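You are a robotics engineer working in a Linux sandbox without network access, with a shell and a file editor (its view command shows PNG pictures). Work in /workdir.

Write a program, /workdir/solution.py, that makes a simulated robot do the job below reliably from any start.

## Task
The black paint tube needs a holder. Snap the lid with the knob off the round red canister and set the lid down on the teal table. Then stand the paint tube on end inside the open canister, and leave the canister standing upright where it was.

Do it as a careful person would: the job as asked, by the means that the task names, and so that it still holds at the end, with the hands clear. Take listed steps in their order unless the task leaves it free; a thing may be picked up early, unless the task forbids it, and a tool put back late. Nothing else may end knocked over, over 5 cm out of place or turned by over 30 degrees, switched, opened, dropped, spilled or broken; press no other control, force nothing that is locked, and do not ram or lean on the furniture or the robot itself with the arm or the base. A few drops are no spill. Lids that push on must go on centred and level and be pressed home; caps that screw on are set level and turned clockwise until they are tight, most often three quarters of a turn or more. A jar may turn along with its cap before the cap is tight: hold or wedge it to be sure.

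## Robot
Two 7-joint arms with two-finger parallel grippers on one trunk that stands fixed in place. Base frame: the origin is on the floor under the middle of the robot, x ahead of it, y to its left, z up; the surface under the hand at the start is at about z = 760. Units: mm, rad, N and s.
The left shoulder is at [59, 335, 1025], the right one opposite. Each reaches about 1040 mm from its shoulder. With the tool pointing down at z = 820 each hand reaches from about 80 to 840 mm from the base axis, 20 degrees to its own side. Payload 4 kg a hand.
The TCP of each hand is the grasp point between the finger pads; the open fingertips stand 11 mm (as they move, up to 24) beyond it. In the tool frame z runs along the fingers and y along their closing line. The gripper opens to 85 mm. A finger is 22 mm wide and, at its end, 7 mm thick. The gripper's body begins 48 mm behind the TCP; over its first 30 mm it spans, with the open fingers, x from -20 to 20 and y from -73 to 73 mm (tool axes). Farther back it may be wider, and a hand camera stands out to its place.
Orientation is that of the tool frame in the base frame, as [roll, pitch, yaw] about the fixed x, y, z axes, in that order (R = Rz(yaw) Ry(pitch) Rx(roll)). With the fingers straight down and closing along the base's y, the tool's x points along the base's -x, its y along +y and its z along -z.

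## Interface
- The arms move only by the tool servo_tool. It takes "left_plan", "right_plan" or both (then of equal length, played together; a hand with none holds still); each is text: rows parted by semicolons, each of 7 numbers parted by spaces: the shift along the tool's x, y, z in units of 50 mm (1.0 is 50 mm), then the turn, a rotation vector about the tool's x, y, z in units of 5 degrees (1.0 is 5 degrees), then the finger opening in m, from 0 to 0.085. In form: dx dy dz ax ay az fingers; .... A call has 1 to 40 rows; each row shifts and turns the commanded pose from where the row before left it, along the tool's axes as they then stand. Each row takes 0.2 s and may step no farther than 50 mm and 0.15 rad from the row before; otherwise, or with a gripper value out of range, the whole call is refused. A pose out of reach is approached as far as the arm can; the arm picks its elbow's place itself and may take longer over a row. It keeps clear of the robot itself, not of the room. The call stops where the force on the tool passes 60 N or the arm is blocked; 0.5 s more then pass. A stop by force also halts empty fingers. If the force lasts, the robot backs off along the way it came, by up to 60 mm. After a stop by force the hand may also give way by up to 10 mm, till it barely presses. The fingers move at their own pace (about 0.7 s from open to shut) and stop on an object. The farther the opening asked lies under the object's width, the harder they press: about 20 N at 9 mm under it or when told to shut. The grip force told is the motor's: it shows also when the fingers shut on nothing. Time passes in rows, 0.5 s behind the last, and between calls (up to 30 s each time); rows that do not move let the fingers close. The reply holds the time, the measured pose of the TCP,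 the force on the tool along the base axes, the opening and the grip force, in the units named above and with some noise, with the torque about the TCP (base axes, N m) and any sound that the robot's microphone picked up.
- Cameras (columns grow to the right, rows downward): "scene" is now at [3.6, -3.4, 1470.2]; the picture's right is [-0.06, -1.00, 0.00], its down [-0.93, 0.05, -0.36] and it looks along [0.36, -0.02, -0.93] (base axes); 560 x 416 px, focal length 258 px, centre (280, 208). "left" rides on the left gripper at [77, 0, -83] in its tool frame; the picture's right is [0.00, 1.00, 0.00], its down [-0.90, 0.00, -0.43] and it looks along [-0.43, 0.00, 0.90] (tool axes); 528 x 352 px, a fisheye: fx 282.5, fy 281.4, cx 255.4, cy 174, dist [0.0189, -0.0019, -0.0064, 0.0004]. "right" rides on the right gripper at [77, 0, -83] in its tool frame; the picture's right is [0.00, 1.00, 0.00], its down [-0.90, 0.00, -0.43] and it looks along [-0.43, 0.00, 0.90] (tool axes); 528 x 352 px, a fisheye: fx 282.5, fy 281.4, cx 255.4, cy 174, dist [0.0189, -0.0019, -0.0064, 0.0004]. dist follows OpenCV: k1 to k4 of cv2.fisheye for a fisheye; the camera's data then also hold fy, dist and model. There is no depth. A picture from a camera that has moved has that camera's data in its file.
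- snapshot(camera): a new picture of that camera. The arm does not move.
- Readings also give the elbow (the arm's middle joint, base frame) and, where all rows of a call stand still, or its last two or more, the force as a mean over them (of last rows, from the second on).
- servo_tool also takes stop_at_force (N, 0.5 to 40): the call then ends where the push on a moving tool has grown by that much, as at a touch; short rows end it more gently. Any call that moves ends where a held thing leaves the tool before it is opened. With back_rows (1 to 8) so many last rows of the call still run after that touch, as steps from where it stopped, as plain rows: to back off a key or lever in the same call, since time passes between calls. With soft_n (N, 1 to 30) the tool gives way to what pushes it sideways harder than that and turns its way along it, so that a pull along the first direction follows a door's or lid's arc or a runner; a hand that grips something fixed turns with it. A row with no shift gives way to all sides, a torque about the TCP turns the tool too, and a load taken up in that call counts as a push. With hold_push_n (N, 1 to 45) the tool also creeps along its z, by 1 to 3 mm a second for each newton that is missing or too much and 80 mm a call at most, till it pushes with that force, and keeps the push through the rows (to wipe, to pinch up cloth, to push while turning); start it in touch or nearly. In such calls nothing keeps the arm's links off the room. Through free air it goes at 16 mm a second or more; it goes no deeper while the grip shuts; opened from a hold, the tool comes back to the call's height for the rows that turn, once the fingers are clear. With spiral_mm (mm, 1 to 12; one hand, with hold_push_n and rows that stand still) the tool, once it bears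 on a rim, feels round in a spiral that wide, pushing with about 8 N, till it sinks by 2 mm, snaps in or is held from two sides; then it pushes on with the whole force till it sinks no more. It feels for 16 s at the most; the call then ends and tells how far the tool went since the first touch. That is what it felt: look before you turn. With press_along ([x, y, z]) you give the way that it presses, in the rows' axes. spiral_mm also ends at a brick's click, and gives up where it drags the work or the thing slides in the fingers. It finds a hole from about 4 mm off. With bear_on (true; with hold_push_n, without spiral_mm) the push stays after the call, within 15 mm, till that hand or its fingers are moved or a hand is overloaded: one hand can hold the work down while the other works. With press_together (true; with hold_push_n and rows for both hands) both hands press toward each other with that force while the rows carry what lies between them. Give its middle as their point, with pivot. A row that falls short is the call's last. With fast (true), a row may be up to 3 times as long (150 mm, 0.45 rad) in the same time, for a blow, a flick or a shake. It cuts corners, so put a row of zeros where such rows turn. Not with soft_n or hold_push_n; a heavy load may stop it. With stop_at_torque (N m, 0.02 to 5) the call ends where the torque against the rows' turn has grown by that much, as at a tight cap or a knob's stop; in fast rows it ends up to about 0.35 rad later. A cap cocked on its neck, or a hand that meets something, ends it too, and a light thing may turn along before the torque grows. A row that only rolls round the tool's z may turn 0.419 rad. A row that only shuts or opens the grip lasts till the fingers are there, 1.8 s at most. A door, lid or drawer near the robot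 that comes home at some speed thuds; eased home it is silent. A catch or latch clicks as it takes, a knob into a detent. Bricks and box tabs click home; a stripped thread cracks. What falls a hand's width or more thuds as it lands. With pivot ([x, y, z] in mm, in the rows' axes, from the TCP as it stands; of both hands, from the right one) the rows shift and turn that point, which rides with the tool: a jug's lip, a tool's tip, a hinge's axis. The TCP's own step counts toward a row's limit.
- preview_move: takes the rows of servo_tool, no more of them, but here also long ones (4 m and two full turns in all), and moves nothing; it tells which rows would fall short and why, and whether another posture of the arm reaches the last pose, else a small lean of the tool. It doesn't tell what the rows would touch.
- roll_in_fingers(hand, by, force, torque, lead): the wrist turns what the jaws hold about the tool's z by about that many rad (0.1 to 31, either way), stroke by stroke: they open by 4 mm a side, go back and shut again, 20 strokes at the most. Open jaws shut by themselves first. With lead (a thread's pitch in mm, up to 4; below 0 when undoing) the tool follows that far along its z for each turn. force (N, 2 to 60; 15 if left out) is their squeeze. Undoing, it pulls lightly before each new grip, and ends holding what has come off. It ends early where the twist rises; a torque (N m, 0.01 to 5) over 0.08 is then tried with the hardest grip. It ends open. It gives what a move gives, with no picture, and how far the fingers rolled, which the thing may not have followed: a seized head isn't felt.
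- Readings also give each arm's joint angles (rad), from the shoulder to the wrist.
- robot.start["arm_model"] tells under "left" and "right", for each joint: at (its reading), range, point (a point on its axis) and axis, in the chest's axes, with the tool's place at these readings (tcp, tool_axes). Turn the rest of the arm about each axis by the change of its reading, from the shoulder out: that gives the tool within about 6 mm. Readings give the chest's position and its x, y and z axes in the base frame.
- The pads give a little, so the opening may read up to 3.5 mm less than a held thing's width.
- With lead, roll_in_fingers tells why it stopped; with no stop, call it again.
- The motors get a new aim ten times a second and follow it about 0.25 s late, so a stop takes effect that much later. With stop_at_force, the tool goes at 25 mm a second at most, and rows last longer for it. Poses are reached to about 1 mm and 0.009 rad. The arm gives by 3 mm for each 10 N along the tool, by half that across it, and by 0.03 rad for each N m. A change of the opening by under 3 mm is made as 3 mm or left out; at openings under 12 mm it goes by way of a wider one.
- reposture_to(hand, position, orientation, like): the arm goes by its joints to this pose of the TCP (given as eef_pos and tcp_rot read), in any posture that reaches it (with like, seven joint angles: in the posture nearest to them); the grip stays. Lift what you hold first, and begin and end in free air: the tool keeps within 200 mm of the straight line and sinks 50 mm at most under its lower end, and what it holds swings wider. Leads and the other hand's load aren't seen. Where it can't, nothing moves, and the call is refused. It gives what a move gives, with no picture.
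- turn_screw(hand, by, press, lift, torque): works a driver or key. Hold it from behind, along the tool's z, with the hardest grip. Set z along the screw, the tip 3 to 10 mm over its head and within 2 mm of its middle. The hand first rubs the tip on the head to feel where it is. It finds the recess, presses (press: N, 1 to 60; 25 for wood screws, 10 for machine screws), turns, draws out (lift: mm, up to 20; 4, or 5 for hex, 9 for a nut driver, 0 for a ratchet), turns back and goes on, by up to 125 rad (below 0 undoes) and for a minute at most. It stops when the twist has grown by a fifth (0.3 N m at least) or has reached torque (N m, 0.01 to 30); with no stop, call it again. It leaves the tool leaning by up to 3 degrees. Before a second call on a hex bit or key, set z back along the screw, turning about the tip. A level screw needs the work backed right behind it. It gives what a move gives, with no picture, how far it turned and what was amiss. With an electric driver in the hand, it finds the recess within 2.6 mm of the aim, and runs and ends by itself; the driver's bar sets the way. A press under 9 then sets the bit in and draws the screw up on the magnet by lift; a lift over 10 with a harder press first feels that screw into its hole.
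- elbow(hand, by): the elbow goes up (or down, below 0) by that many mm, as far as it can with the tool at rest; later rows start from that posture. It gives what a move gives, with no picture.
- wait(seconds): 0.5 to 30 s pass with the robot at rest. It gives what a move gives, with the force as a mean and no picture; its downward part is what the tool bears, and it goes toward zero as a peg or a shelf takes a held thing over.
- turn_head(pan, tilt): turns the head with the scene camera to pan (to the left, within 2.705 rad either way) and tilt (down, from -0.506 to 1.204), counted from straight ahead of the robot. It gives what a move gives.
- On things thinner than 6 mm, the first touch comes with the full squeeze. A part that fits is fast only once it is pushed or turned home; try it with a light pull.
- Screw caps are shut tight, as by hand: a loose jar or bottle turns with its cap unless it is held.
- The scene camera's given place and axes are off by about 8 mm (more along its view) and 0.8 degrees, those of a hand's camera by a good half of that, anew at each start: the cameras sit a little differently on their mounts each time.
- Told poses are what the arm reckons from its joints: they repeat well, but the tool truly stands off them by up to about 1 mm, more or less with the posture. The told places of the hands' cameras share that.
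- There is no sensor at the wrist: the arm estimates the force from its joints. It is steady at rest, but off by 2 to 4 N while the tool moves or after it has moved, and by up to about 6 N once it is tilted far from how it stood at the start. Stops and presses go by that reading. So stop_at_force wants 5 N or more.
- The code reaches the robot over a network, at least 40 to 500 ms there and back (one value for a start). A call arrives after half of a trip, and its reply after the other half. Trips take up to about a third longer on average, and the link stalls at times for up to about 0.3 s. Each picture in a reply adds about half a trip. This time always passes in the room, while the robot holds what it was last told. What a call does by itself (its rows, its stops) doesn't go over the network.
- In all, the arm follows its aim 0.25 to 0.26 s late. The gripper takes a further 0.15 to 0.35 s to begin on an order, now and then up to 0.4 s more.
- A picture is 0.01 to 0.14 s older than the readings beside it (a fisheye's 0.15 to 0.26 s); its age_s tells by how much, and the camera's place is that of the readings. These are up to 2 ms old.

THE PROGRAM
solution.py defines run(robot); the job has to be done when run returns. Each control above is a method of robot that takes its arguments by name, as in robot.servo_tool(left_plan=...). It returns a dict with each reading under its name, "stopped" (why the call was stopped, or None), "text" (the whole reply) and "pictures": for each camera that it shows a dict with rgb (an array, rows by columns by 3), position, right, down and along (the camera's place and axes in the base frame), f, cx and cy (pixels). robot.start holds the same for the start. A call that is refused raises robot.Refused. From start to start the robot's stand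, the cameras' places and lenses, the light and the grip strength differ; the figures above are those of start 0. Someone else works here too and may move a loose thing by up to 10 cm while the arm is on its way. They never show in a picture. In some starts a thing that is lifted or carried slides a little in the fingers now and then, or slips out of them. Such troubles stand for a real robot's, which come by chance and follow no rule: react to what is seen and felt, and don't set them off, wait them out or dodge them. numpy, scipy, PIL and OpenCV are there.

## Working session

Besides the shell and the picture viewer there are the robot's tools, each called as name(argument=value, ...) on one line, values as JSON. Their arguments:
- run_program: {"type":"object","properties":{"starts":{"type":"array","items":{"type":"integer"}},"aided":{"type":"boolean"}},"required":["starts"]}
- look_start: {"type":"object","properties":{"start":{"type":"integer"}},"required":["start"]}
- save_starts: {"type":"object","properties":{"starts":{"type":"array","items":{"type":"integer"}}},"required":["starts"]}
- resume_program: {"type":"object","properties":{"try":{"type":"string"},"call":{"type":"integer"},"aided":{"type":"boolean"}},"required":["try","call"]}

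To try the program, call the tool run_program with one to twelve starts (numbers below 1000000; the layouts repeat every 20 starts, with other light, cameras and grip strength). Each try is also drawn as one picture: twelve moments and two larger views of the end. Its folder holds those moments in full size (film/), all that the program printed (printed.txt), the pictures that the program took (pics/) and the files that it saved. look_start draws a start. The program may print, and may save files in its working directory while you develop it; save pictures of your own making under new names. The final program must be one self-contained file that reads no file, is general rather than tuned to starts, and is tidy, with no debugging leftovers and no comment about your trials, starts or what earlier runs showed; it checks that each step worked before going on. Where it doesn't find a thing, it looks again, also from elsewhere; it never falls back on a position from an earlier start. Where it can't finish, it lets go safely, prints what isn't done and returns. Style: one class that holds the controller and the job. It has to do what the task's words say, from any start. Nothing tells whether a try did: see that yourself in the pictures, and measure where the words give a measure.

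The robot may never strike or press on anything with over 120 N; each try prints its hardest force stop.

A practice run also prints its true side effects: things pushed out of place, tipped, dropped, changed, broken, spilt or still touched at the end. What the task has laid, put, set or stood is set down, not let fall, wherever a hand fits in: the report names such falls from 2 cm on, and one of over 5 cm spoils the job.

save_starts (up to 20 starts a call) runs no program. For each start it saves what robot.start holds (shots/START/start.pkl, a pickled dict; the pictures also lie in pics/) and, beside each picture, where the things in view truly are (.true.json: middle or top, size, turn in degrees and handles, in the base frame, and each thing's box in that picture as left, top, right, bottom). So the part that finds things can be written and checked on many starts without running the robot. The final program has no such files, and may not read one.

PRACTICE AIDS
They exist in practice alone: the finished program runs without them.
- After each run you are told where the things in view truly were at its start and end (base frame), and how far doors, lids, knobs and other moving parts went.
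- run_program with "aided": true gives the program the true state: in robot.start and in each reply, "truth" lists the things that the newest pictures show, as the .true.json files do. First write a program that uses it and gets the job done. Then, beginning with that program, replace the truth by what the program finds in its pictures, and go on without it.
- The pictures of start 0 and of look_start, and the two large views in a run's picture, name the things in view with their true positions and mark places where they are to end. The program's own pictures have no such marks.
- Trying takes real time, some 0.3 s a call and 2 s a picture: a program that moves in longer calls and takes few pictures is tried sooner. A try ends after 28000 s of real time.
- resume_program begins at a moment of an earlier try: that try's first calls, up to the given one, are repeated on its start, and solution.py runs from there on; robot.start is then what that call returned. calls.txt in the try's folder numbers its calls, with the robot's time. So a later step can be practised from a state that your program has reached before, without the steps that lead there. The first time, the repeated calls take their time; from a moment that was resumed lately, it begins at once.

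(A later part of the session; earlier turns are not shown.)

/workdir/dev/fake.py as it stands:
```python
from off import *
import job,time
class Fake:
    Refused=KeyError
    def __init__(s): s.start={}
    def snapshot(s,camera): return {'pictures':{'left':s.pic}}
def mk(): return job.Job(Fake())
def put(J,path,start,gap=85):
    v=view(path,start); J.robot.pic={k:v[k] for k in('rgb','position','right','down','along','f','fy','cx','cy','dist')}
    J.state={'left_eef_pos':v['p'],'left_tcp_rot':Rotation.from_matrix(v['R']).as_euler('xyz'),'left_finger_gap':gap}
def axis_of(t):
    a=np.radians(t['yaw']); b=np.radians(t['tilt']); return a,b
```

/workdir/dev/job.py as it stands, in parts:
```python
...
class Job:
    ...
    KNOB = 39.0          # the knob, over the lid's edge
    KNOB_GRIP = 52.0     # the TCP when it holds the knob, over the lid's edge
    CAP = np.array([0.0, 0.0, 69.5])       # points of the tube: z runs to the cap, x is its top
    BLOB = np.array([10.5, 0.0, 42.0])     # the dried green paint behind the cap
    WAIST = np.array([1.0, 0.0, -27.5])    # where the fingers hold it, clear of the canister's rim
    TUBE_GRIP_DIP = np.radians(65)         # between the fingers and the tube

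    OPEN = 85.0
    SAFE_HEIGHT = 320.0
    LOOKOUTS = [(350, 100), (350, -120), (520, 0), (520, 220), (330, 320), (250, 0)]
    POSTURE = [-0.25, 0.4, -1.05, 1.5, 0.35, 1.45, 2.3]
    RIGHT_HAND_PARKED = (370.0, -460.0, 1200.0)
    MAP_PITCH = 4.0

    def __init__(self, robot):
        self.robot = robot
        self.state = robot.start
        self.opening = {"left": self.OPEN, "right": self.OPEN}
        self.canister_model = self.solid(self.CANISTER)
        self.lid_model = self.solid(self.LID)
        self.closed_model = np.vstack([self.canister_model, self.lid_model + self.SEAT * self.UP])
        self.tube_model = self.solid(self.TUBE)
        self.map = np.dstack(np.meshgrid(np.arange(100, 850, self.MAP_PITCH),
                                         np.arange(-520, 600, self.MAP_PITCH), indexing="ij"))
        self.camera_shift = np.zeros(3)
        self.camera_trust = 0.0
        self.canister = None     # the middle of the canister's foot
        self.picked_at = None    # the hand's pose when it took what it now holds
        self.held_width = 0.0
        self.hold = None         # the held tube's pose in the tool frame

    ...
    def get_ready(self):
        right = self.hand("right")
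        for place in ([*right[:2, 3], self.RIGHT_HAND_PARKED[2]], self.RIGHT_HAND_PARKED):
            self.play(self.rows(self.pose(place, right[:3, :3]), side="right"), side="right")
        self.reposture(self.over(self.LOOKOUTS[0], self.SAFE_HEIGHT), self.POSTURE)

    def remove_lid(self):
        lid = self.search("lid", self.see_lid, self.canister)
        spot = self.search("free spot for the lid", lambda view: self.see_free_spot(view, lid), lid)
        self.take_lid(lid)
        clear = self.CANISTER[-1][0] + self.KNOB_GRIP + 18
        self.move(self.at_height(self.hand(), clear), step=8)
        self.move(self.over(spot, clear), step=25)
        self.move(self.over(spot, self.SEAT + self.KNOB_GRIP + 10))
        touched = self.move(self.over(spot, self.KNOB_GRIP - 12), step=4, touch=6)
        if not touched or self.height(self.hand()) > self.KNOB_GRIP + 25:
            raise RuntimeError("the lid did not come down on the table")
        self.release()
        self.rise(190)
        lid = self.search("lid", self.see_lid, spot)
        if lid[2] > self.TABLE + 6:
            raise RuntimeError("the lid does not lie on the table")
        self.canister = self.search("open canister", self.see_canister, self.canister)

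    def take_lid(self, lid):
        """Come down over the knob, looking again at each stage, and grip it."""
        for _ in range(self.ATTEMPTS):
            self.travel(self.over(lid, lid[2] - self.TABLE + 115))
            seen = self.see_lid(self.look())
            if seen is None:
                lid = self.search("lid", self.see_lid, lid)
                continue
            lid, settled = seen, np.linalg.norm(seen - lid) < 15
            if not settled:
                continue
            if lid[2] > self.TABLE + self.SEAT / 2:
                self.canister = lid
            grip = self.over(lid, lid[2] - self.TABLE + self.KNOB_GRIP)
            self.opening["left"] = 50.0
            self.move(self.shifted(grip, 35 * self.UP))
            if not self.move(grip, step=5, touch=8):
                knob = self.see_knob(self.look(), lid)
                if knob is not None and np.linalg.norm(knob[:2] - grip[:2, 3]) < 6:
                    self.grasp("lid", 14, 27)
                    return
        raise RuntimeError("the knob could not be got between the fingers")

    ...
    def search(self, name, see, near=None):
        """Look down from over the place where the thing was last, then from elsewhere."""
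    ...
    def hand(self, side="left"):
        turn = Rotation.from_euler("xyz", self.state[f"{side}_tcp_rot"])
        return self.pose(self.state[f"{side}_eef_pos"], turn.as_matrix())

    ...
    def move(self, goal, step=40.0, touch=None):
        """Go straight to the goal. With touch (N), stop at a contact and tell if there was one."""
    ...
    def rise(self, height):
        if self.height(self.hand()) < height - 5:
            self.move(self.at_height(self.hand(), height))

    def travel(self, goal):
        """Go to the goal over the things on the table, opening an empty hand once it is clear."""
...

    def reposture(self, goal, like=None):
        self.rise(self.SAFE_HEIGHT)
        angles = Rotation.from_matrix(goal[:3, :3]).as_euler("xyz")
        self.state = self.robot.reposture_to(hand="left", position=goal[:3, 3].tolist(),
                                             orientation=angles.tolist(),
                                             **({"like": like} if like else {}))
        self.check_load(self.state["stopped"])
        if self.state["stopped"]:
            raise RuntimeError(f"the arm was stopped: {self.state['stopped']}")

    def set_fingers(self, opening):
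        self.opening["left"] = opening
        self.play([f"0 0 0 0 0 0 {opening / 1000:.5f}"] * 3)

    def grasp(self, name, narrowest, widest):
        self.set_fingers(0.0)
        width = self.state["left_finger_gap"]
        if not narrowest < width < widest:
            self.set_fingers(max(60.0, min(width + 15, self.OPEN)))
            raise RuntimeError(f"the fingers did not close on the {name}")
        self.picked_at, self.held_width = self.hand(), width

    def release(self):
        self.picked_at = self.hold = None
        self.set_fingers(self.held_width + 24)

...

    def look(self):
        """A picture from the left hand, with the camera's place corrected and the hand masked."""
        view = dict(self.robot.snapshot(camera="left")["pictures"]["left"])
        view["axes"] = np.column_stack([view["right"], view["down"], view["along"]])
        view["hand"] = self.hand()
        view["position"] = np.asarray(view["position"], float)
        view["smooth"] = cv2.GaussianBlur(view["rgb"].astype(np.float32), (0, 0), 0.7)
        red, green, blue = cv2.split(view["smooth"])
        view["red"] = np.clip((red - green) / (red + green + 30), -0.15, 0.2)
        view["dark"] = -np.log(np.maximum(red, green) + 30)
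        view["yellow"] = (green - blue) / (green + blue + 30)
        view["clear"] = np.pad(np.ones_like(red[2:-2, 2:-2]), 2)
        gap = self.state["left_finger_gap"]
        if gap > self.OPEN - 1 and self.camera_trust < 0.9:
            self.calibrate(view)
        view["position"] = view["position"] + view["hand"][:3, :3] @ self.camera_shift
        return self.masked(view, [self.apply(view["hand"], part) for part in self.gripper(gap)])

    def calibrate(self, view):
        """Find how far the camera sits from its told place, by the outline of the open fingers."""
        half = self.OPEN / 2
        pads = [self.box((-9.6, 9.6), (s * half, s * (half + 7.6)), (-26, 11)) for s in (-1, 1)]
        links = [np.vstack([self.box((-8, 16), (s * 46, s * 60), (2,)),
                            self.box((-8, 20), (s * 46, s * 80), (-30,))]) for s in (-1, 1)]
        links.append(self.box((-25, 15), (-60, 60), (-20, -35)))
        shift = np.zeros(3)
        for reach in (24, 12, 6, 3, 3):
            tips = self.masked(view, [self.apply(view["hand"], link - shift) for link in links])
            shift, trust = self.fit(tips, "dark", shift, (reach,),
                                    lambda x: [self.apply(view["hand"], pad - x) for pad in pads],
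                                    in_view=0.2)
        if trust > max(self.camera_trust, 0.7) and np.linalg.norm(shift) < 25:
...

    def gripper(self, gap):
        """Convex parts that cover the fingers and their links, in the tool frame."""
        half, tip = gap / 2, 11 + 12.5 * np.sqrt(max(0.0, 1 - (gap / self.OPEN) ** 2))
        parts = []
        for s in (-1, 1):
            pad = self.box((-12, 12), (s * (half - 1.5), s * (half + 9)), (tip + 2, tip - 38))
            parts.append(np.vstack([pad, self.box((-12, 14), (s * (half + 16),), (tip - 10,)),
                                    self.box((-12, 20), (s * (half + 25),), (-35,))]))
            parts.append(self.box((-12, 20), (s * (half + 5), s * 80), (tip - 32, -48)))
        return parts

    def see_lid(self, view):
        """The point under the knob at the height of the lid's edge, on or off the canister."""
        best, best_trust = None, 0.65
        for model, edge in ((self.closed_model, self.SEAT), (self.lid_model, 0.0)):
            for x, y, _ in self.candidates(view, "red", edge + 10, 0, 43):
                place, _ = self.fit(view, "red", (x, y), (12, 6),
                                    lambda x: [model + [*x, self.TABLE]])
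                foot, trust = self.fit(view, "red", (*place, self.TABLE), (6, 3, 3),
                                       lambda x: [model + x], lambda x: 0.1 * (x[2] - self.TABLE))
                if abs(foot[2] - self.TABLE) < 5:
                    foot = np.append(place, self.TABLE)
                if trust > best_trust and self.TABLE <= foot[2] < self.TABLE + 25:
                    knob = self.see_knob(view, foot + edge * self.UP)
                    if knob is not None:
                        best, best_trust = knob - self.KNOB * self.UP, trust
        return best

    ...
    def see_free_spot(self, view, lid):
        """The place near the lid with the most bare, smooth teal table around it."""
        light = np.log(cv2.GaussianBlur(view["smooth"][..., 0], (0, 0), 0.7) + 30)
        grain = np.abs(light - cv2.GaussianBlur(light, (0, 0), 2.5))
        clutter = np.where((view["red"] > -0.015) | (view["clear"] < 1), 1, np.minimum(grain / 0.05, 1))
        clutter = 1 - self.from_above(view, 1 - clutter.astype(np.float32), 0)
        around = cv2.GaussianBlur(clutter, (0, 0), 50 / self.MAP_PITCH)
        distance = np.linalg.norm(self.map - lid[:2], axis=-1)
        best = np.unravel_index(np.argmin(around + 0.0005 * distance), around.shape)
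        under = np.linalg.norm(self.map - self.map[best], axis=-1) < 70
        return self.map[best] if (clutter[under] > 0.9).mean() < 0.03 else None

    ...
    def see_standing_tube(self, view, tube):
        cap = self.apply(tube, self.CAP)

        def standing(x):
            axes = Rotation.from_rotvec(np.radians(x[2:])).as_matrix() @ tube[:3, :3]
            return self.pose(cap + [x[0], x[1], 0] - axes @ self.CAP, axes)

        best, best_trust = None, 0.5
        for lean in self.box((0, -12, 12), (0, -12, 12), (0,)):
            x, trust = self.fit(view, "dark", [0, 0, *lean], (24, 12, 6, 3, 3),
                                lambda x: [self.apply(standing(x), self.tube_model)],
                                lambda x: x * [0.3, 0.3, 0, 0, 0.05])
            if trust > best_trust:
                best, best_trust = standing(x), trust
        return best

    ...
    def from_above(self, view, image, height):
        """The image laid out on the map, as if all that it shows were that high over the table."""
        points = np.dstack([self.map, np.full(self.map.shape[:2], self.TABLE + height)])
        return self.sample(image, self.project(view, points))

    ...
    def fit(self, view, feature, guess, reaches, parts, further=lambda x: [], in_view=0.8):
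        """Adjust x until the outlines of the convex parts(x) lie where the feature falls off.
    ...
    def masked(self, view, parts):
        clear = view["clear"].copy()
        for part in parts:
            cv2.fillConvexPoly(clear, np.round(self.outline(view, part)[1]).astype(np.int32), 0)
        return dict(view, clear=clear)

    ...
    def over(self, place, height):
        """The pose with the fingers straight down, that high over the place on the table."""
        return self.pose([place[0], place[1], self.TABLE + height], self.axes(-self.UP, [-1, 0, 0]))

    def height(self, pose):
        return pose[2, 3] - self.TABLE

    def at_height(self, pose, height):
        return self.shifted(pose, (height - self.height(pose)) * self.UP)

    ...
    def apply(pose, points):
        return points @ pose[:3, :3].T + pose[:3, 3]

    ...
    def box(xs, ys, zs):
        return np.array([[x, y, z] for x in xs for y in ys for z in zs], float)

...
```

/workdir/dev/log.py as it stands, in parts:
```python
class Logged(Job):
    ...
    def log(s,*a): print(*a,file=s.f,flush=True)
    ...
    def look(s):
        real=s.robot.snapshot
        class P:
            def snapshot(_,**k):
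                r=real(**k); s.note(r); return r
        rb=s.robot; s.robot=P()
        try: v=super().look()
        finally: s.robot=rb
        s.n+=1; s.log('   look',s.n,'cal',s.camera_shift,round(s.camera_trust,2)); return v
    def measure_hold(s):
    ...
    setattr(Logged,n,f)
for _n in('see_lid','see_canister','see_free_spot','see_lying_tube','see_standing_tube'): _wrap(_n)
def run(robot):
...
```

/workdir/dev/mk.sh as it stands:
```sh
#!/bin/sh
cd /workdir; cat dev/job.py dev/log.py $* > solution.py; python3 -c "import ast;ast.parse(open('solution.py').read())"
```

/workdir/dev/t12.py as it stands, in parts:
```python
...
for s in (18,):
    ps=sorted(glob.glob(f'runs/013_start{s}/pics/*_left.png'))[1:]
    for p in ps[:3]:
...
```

View /workdir/v/m.png

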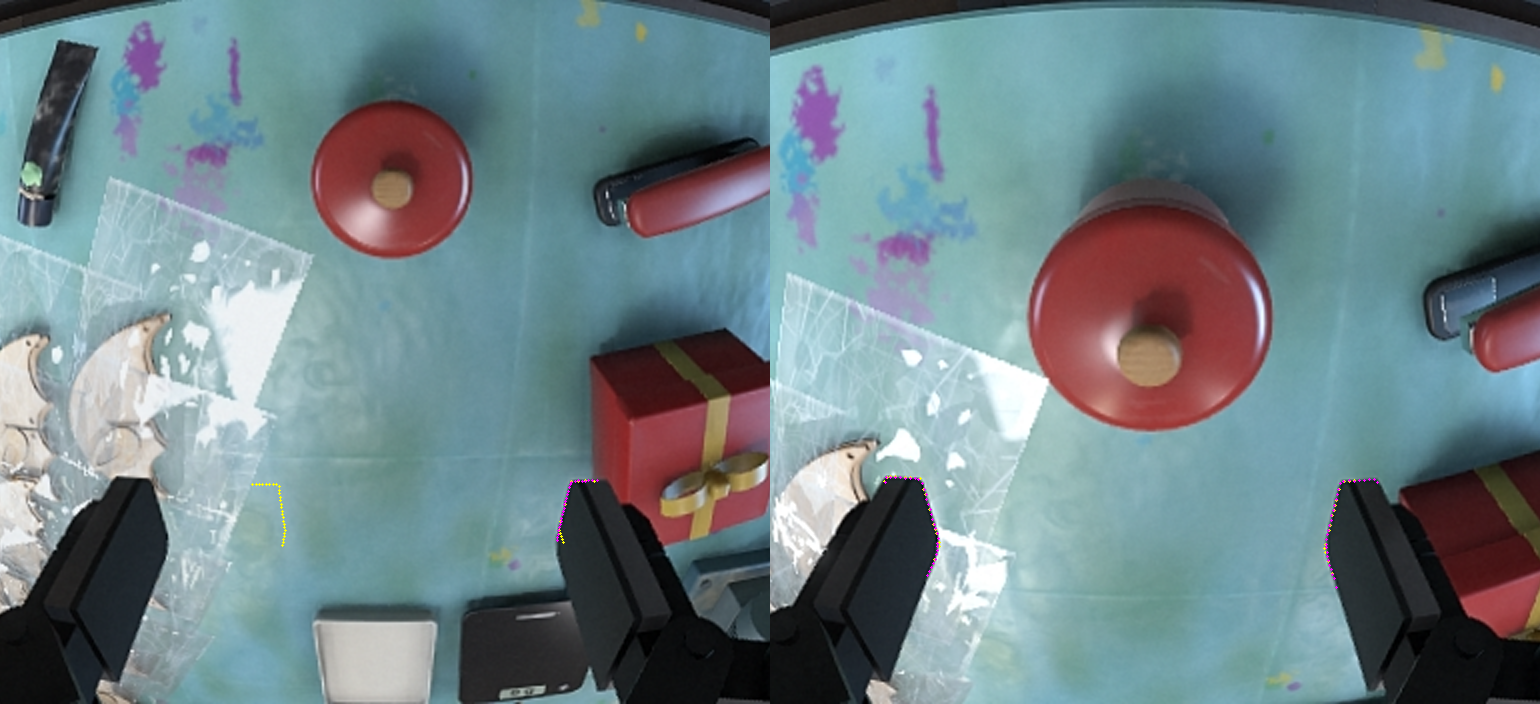

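```bash
cd /workdir && python3 - <<'EOF'
s=open('dev/job.py').read()
def rep(a,b,new):
    global s
    i=s.index(a); j=s.index(b,i); s=s[:i]+new+s[j:]
rep('    def look(self):','    def gripper(','''    def look(self):
        """A picture from the left hand, with the camera's place corrected and the hand masked."""
        view = dict(self.robot.snapshot(camera="left")["pictures"]["left"])
        view["hand"] = self.hand()
        view["position"] = view["position"] + view["hand"][:3, :3] @ self.camera_shift
        view["axes"] = np.column_stack([view["right"], view["down"], view["along"]])
        red, green, blue = cv2.split(cv2.GaussianBlur(view["rgb"].astype(np.float32), (0, 0), 0.7))
        view["red"] = np.clip((red - green) / (red + green + 30), -0.15, 0.2)
        view["yellow"] = (green - blue) / (green + blue + 30)
        view["dark"] = -np.log(np.maximum(red, green) + 30)
        view["whole"] = view["clear"] = np.pad(np.ones_like(red[2:-2, 2:-2]), 2)
        return self.masked(view, self.apply(view["hand"], self.gripper(self.state["left_finger_gap"])))

    def see_fingertips(self, view):
        """How far the camera sits from where it is reckoned, by the outline of the open fingers."""
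        half = self.OPEN / 2
        pads = [self.box((-9.6, 9.6), (s * half, s * (half + 7.6)), (-26, 11)) for s in (-1, 1)]
        links = [np.vstack([self.box((-8, 16), (s * 46, s * 60), (2,)),
                            self.box((-8, 20), (s * 46, s * 80), (-30,))]) for s in (-1, 1)]
        links.append(self.box((-25, 15), (-60, 60), (-20, -35)))
        view = dict(view, clear=view["whole"])
        for shift in sorted(self.box((0, -8, 8), (0, -5, 5), (0, -9, 9)), key=np.linalg.norm):
            for reach in (16, 12, 6, 3, 3):
                tips = self.masked(view, [self.apply(view["hand"], link - shift) for link in links])
                shift, trust = self.fit(tips, "dark", shift, (reach,),
                                        lambda x: self.apply(view["hand"], pads - x), in_view=0.2)
            if trust > 0.88 and np.linalg.norm(shift) < 25:
                return shift
        return None

''')
s=s.replace('''        return self.masked(view, self.apply(view["hand"], self.gripper(self.state["left_finger_gap"])))
''','''        gripper = self.gripper(self.state["left_finger_gap"])
        return self.masked(view, [self.apply(view["hand"], part) for part in gripper])
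''')
s=s.replace("        self.camera_trust = 0.0\n","")
s=s.replace('''        self.reposture(self.over(self.LOOKOUTS[0], self.SAFE_HEIGHT), self.POSTURE)
''','''        self.camera_shift += self.search("outline of the fingers", self.see_fingertips)
''')
rep('    def remove_lid(','    def take_lid(','''    def remove_lid(self):
        lid = self.search("lid", self.see_lid, self.canister)
        if self.canister is None or self.is_seated(lid):
            self.canister = lid
        spot = self.search("free spot", lambda view: self.see_free_spot(view, lid), self.canister)
        self.take_lid(lid)
        self.set_lid_down(spot)
        self.travel(self.over(spot, self.CLOSE_LOOK))
        lid = self.see_lid(self.look())
        if lid is None or lid[2] > self.TABLE:
            raise RuntimeError("the lid is not seen lying on the table")
        self.canister = self.search("open canister", self.see_canister, self.canister)

    def set_lid_down(self, spot):
        """Lift the lid over the canister's rim, carry it clear, and lower it until it touches."""
        clear = self.KNOB_GRIP + self.CANISTER[-1][0] + 18
        start = self.hand()[:2, 3]
        way = np.linalg.norm(spot - start)
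        self.move(self.at_height(self.hand(), clear), step=8)
        self.move(self.over(start + (spot - start) * 105 / max(way, 105), clear), step=25)
        touched = (self.move(self.over(spot, self.KNOB_GRIP + 25), step=10, touch=8)
                   or self.move(self.over(spot, self.KNOB_GRIP - 12), step=3, touch=6))
        if not touched or self.height(self.hand()) > self.KNOB_GRIP + 22:
            raise RuntimeError("the lid did not come down on the table")
        self.release()

    def is_seated(self, lid):
        return lid[2] > self.TABLE + self.SEAT / 2

''')
s=s.replace("self.travel(self.over(lid, lid[2] - self.TABLE + 115))","self.travel(self.over(lid, lid[2] - self.TABLE + self.CLOSE_LOOK))")
s=s.replace('''            if lid[2] > self.TABLE + self.SEAT / 2:
''','''            if self.is_seated(lid):
''')
s=s.replace('''    SAFE_HEIGHT = 320.0
    LOOKOUTS = [(350, 100), (350, -120), (520, 0), (520, 220), (330, 320), (250, 0)]
''','''    FAR_LOOK = 320.0     # the TCP's height when it looks for a thing
    CLOSE_LOOK = 115.0   # and over the lid when it measures it
    LOOKOUTS = [(350, 100), (350, -120), (520, 0), (520, 220), (330, 320)]
    LOOKOUT_RANGE = (300, -160), (560, 350)
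''')
s=s.replace("SAFE_HEIGHT","FAR_LOOK")
s=s.replace('self.grasp("lid", 14, 27)','self.grasp("lid", 18.5, 25)')
s=s.replace('''            self.travel(self.over(place, self.FAR_LOOK))
''','''            place = np.clip(place[:2], *self.LOOKOUT_RANGE)
            self.reposture(self.over(place, self.FAR_LOOK), self.POSTURE)
''')
rep('    def reposture(','        angles =','''    def reposture(self, goal, like=None):
        self.rise(self.FAR_LOOK - 60)
        if self.picked_at is None and self.opening["left"] < self.OPEN:
            self.set_fingers(self.OPEN)
''')
s=s.replace('''                if abs(foot[2] - self.TABLE) < 5:
''','''                distance = view["position"][2] - self.TABLE - edge
                if abs(foot[2] - self.TABLE) < (distance / 80) ** 2:
''')
rep('        light = np.log(','        around =','''        light = np.log(cv2.GaussianBlur(view["rgb"][..., 0].astype(np.float32), (0, 0), 1) + 30)
        grain = np.abs(light - cv2.GaussianBlur(light, (0, 0), 2.5))
        bare = (view["red"] < -0.015) * view["clear"] * np.maximum(1 - grain / 0.05, 0)
        clutter = 1 - self.from_above(view, bare, 0)
        if not self.is_seated(lid):
            clutter[np.linalg.norm(self.map - lid[:2], axis=-1) < 62] = 0.3
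''')
s=s.replace('''        distance = np.linalg.norm(self.map - lid[:2], axis=-1)
''','''        distance = np.linalg.norm(self.map - self.canister[:2], axis=-1)
''')
s=s.replace("The place near the lid with","The place near the canister with")
s=s.replace("lambda x: x * [0.3, 0.3, 0, 0, 0.05])","lambda x: np.tile(x * [0.5, 0.5, 0, 0, 0.01], 20))")
s=s.replace("lambda x: self.apply(view[\"hand\"], pads - x), in_view=0.2)","lambda x: self.apply(view[\"hand\"], pads - x), in_view=0.2)")
open('dev/job.py','w').write(s)
s=open('dev/log.py').read()
s=s.replace(",round(s.camera_trust,2))",")").replace("for _n in('see_lid',","for _n in('see_fingertips','see_lid',")
open('dev/log.py','w').write(s)
s=open('dev/fake.py').read()
s+='''
def cal(J,path,s):
    put(J,path,s); J.camera_shift+=J.see_fingertips(J.look())
'''
open('dev/fake.py','w').write(s)
EOF
cat > dev/t13.py <<'EOF'
from fake import *
o=[];t0=time.time()
for s in range(40):
    J=mk(); put(J,f'shots/{s}/pics/000_left.png',s); x=J.see_fingertips(J.look()); o.append(x)
    if x is None: print(s,'None')
A=np.array([x for x in o if x is not None]); print(A.mean(0),A.std(0),np.abs(A).max(0),time.time()-t0)
for s in range(13,20):
    r=[]
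    for p in sorted(glob.glob(f'runs/013_start{s}/pics/*_left.png'))[1:4]:
        J=mk(); put(J,p,s); r.append(J.see_fingertips(J.look()))
    print(s,o[s],*r)
EOF
python3 dev/t13.py; sed -i 's/put(J,f.{run}\/pics\/{names\[1\]}.,s); J.look()/cal(J,f"{run}\/pics\/{names[1]}",s)/' dev/t10.py; python3 dev/t10.py | sed 's/.*| stand//'
```

```text
4 None
7 None
18 None
[0.4 0.5 1.5] [3.6 2.6 4.2] [8.4 5.8 9.4] 3.342179536819458
13 [ 4.  -0.1  4.6] [ 3.9 -0.1  4.6] [ 3.9 -0.1  4.6] [ 3.9 -0.1  4.6]
14 [-1.   0.9  6.5] [-1.1  0.9  6.5] [-0.9  0.9  6.5] [-1.1  0.9  6.5]
15 [ 2.8 -0.6 -2.4] [ 2.9 -0.6 -2.4] [ 2.8 -0.6 -2.4] [ 2.8 -0.6 -2.4]
16 [-8.4  3.4  7.6] [-8.4  3.4  7.5] [-8.3  3.4  7.5] [-8.4  3.4  7.5]
17 [-1.8  4.4  4.7] [-1.8  4.4  4.7] [-1.8  4.4  4.6] [-1.8  4.4  4.7]
18 None [2.5 3.6 9.6] [2.5 3.6 9.5] [2.5 3.6 9.5]
19 [ 1.8 -2.4 -4.5] [ 1.8 -2.4 -4.5] [ 1.9 -2.4 -4.5] [ 1.9 -2.4 -4.5]
 (array([-0.4,  1.2]), array([ 0.7, -1.7,  1.3])) 90 [ 0.9 -3.8  0. ]
 (array([-0.5,  1.4]), array([-0.1,  0.8,  1.8])) 90 [-0.8 -5.5  0. ]
 (array([-0.8,  1.1]), array([-1.7, -1.1,  3. ])) 90 [-1.4 -4.6  0. ]
 (array([0.5, 1.7]), array([ 0.6, -2. ,  1.6])) 90 [-0.5 -3.6  0. ]
 (array([0.3, 1.5]), array([-1.1, -1.9,  1.4])) 90 [-1.1 -3.7  0. ]
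 (array([0.8, 1.6]), array([-0.2, -2.6,  2.9])) 90 [-0.8 -4.5  0. ]
 (array([-0.1,  2.4]), array([-2.5, -1.4,  1.4])) 90 [-3.  -3.9  0. ]
 (array([0.1, 1.7]), array([-0.1, -2.2,  0.9])) 90 [-0.1 -3.4  0. ]
```

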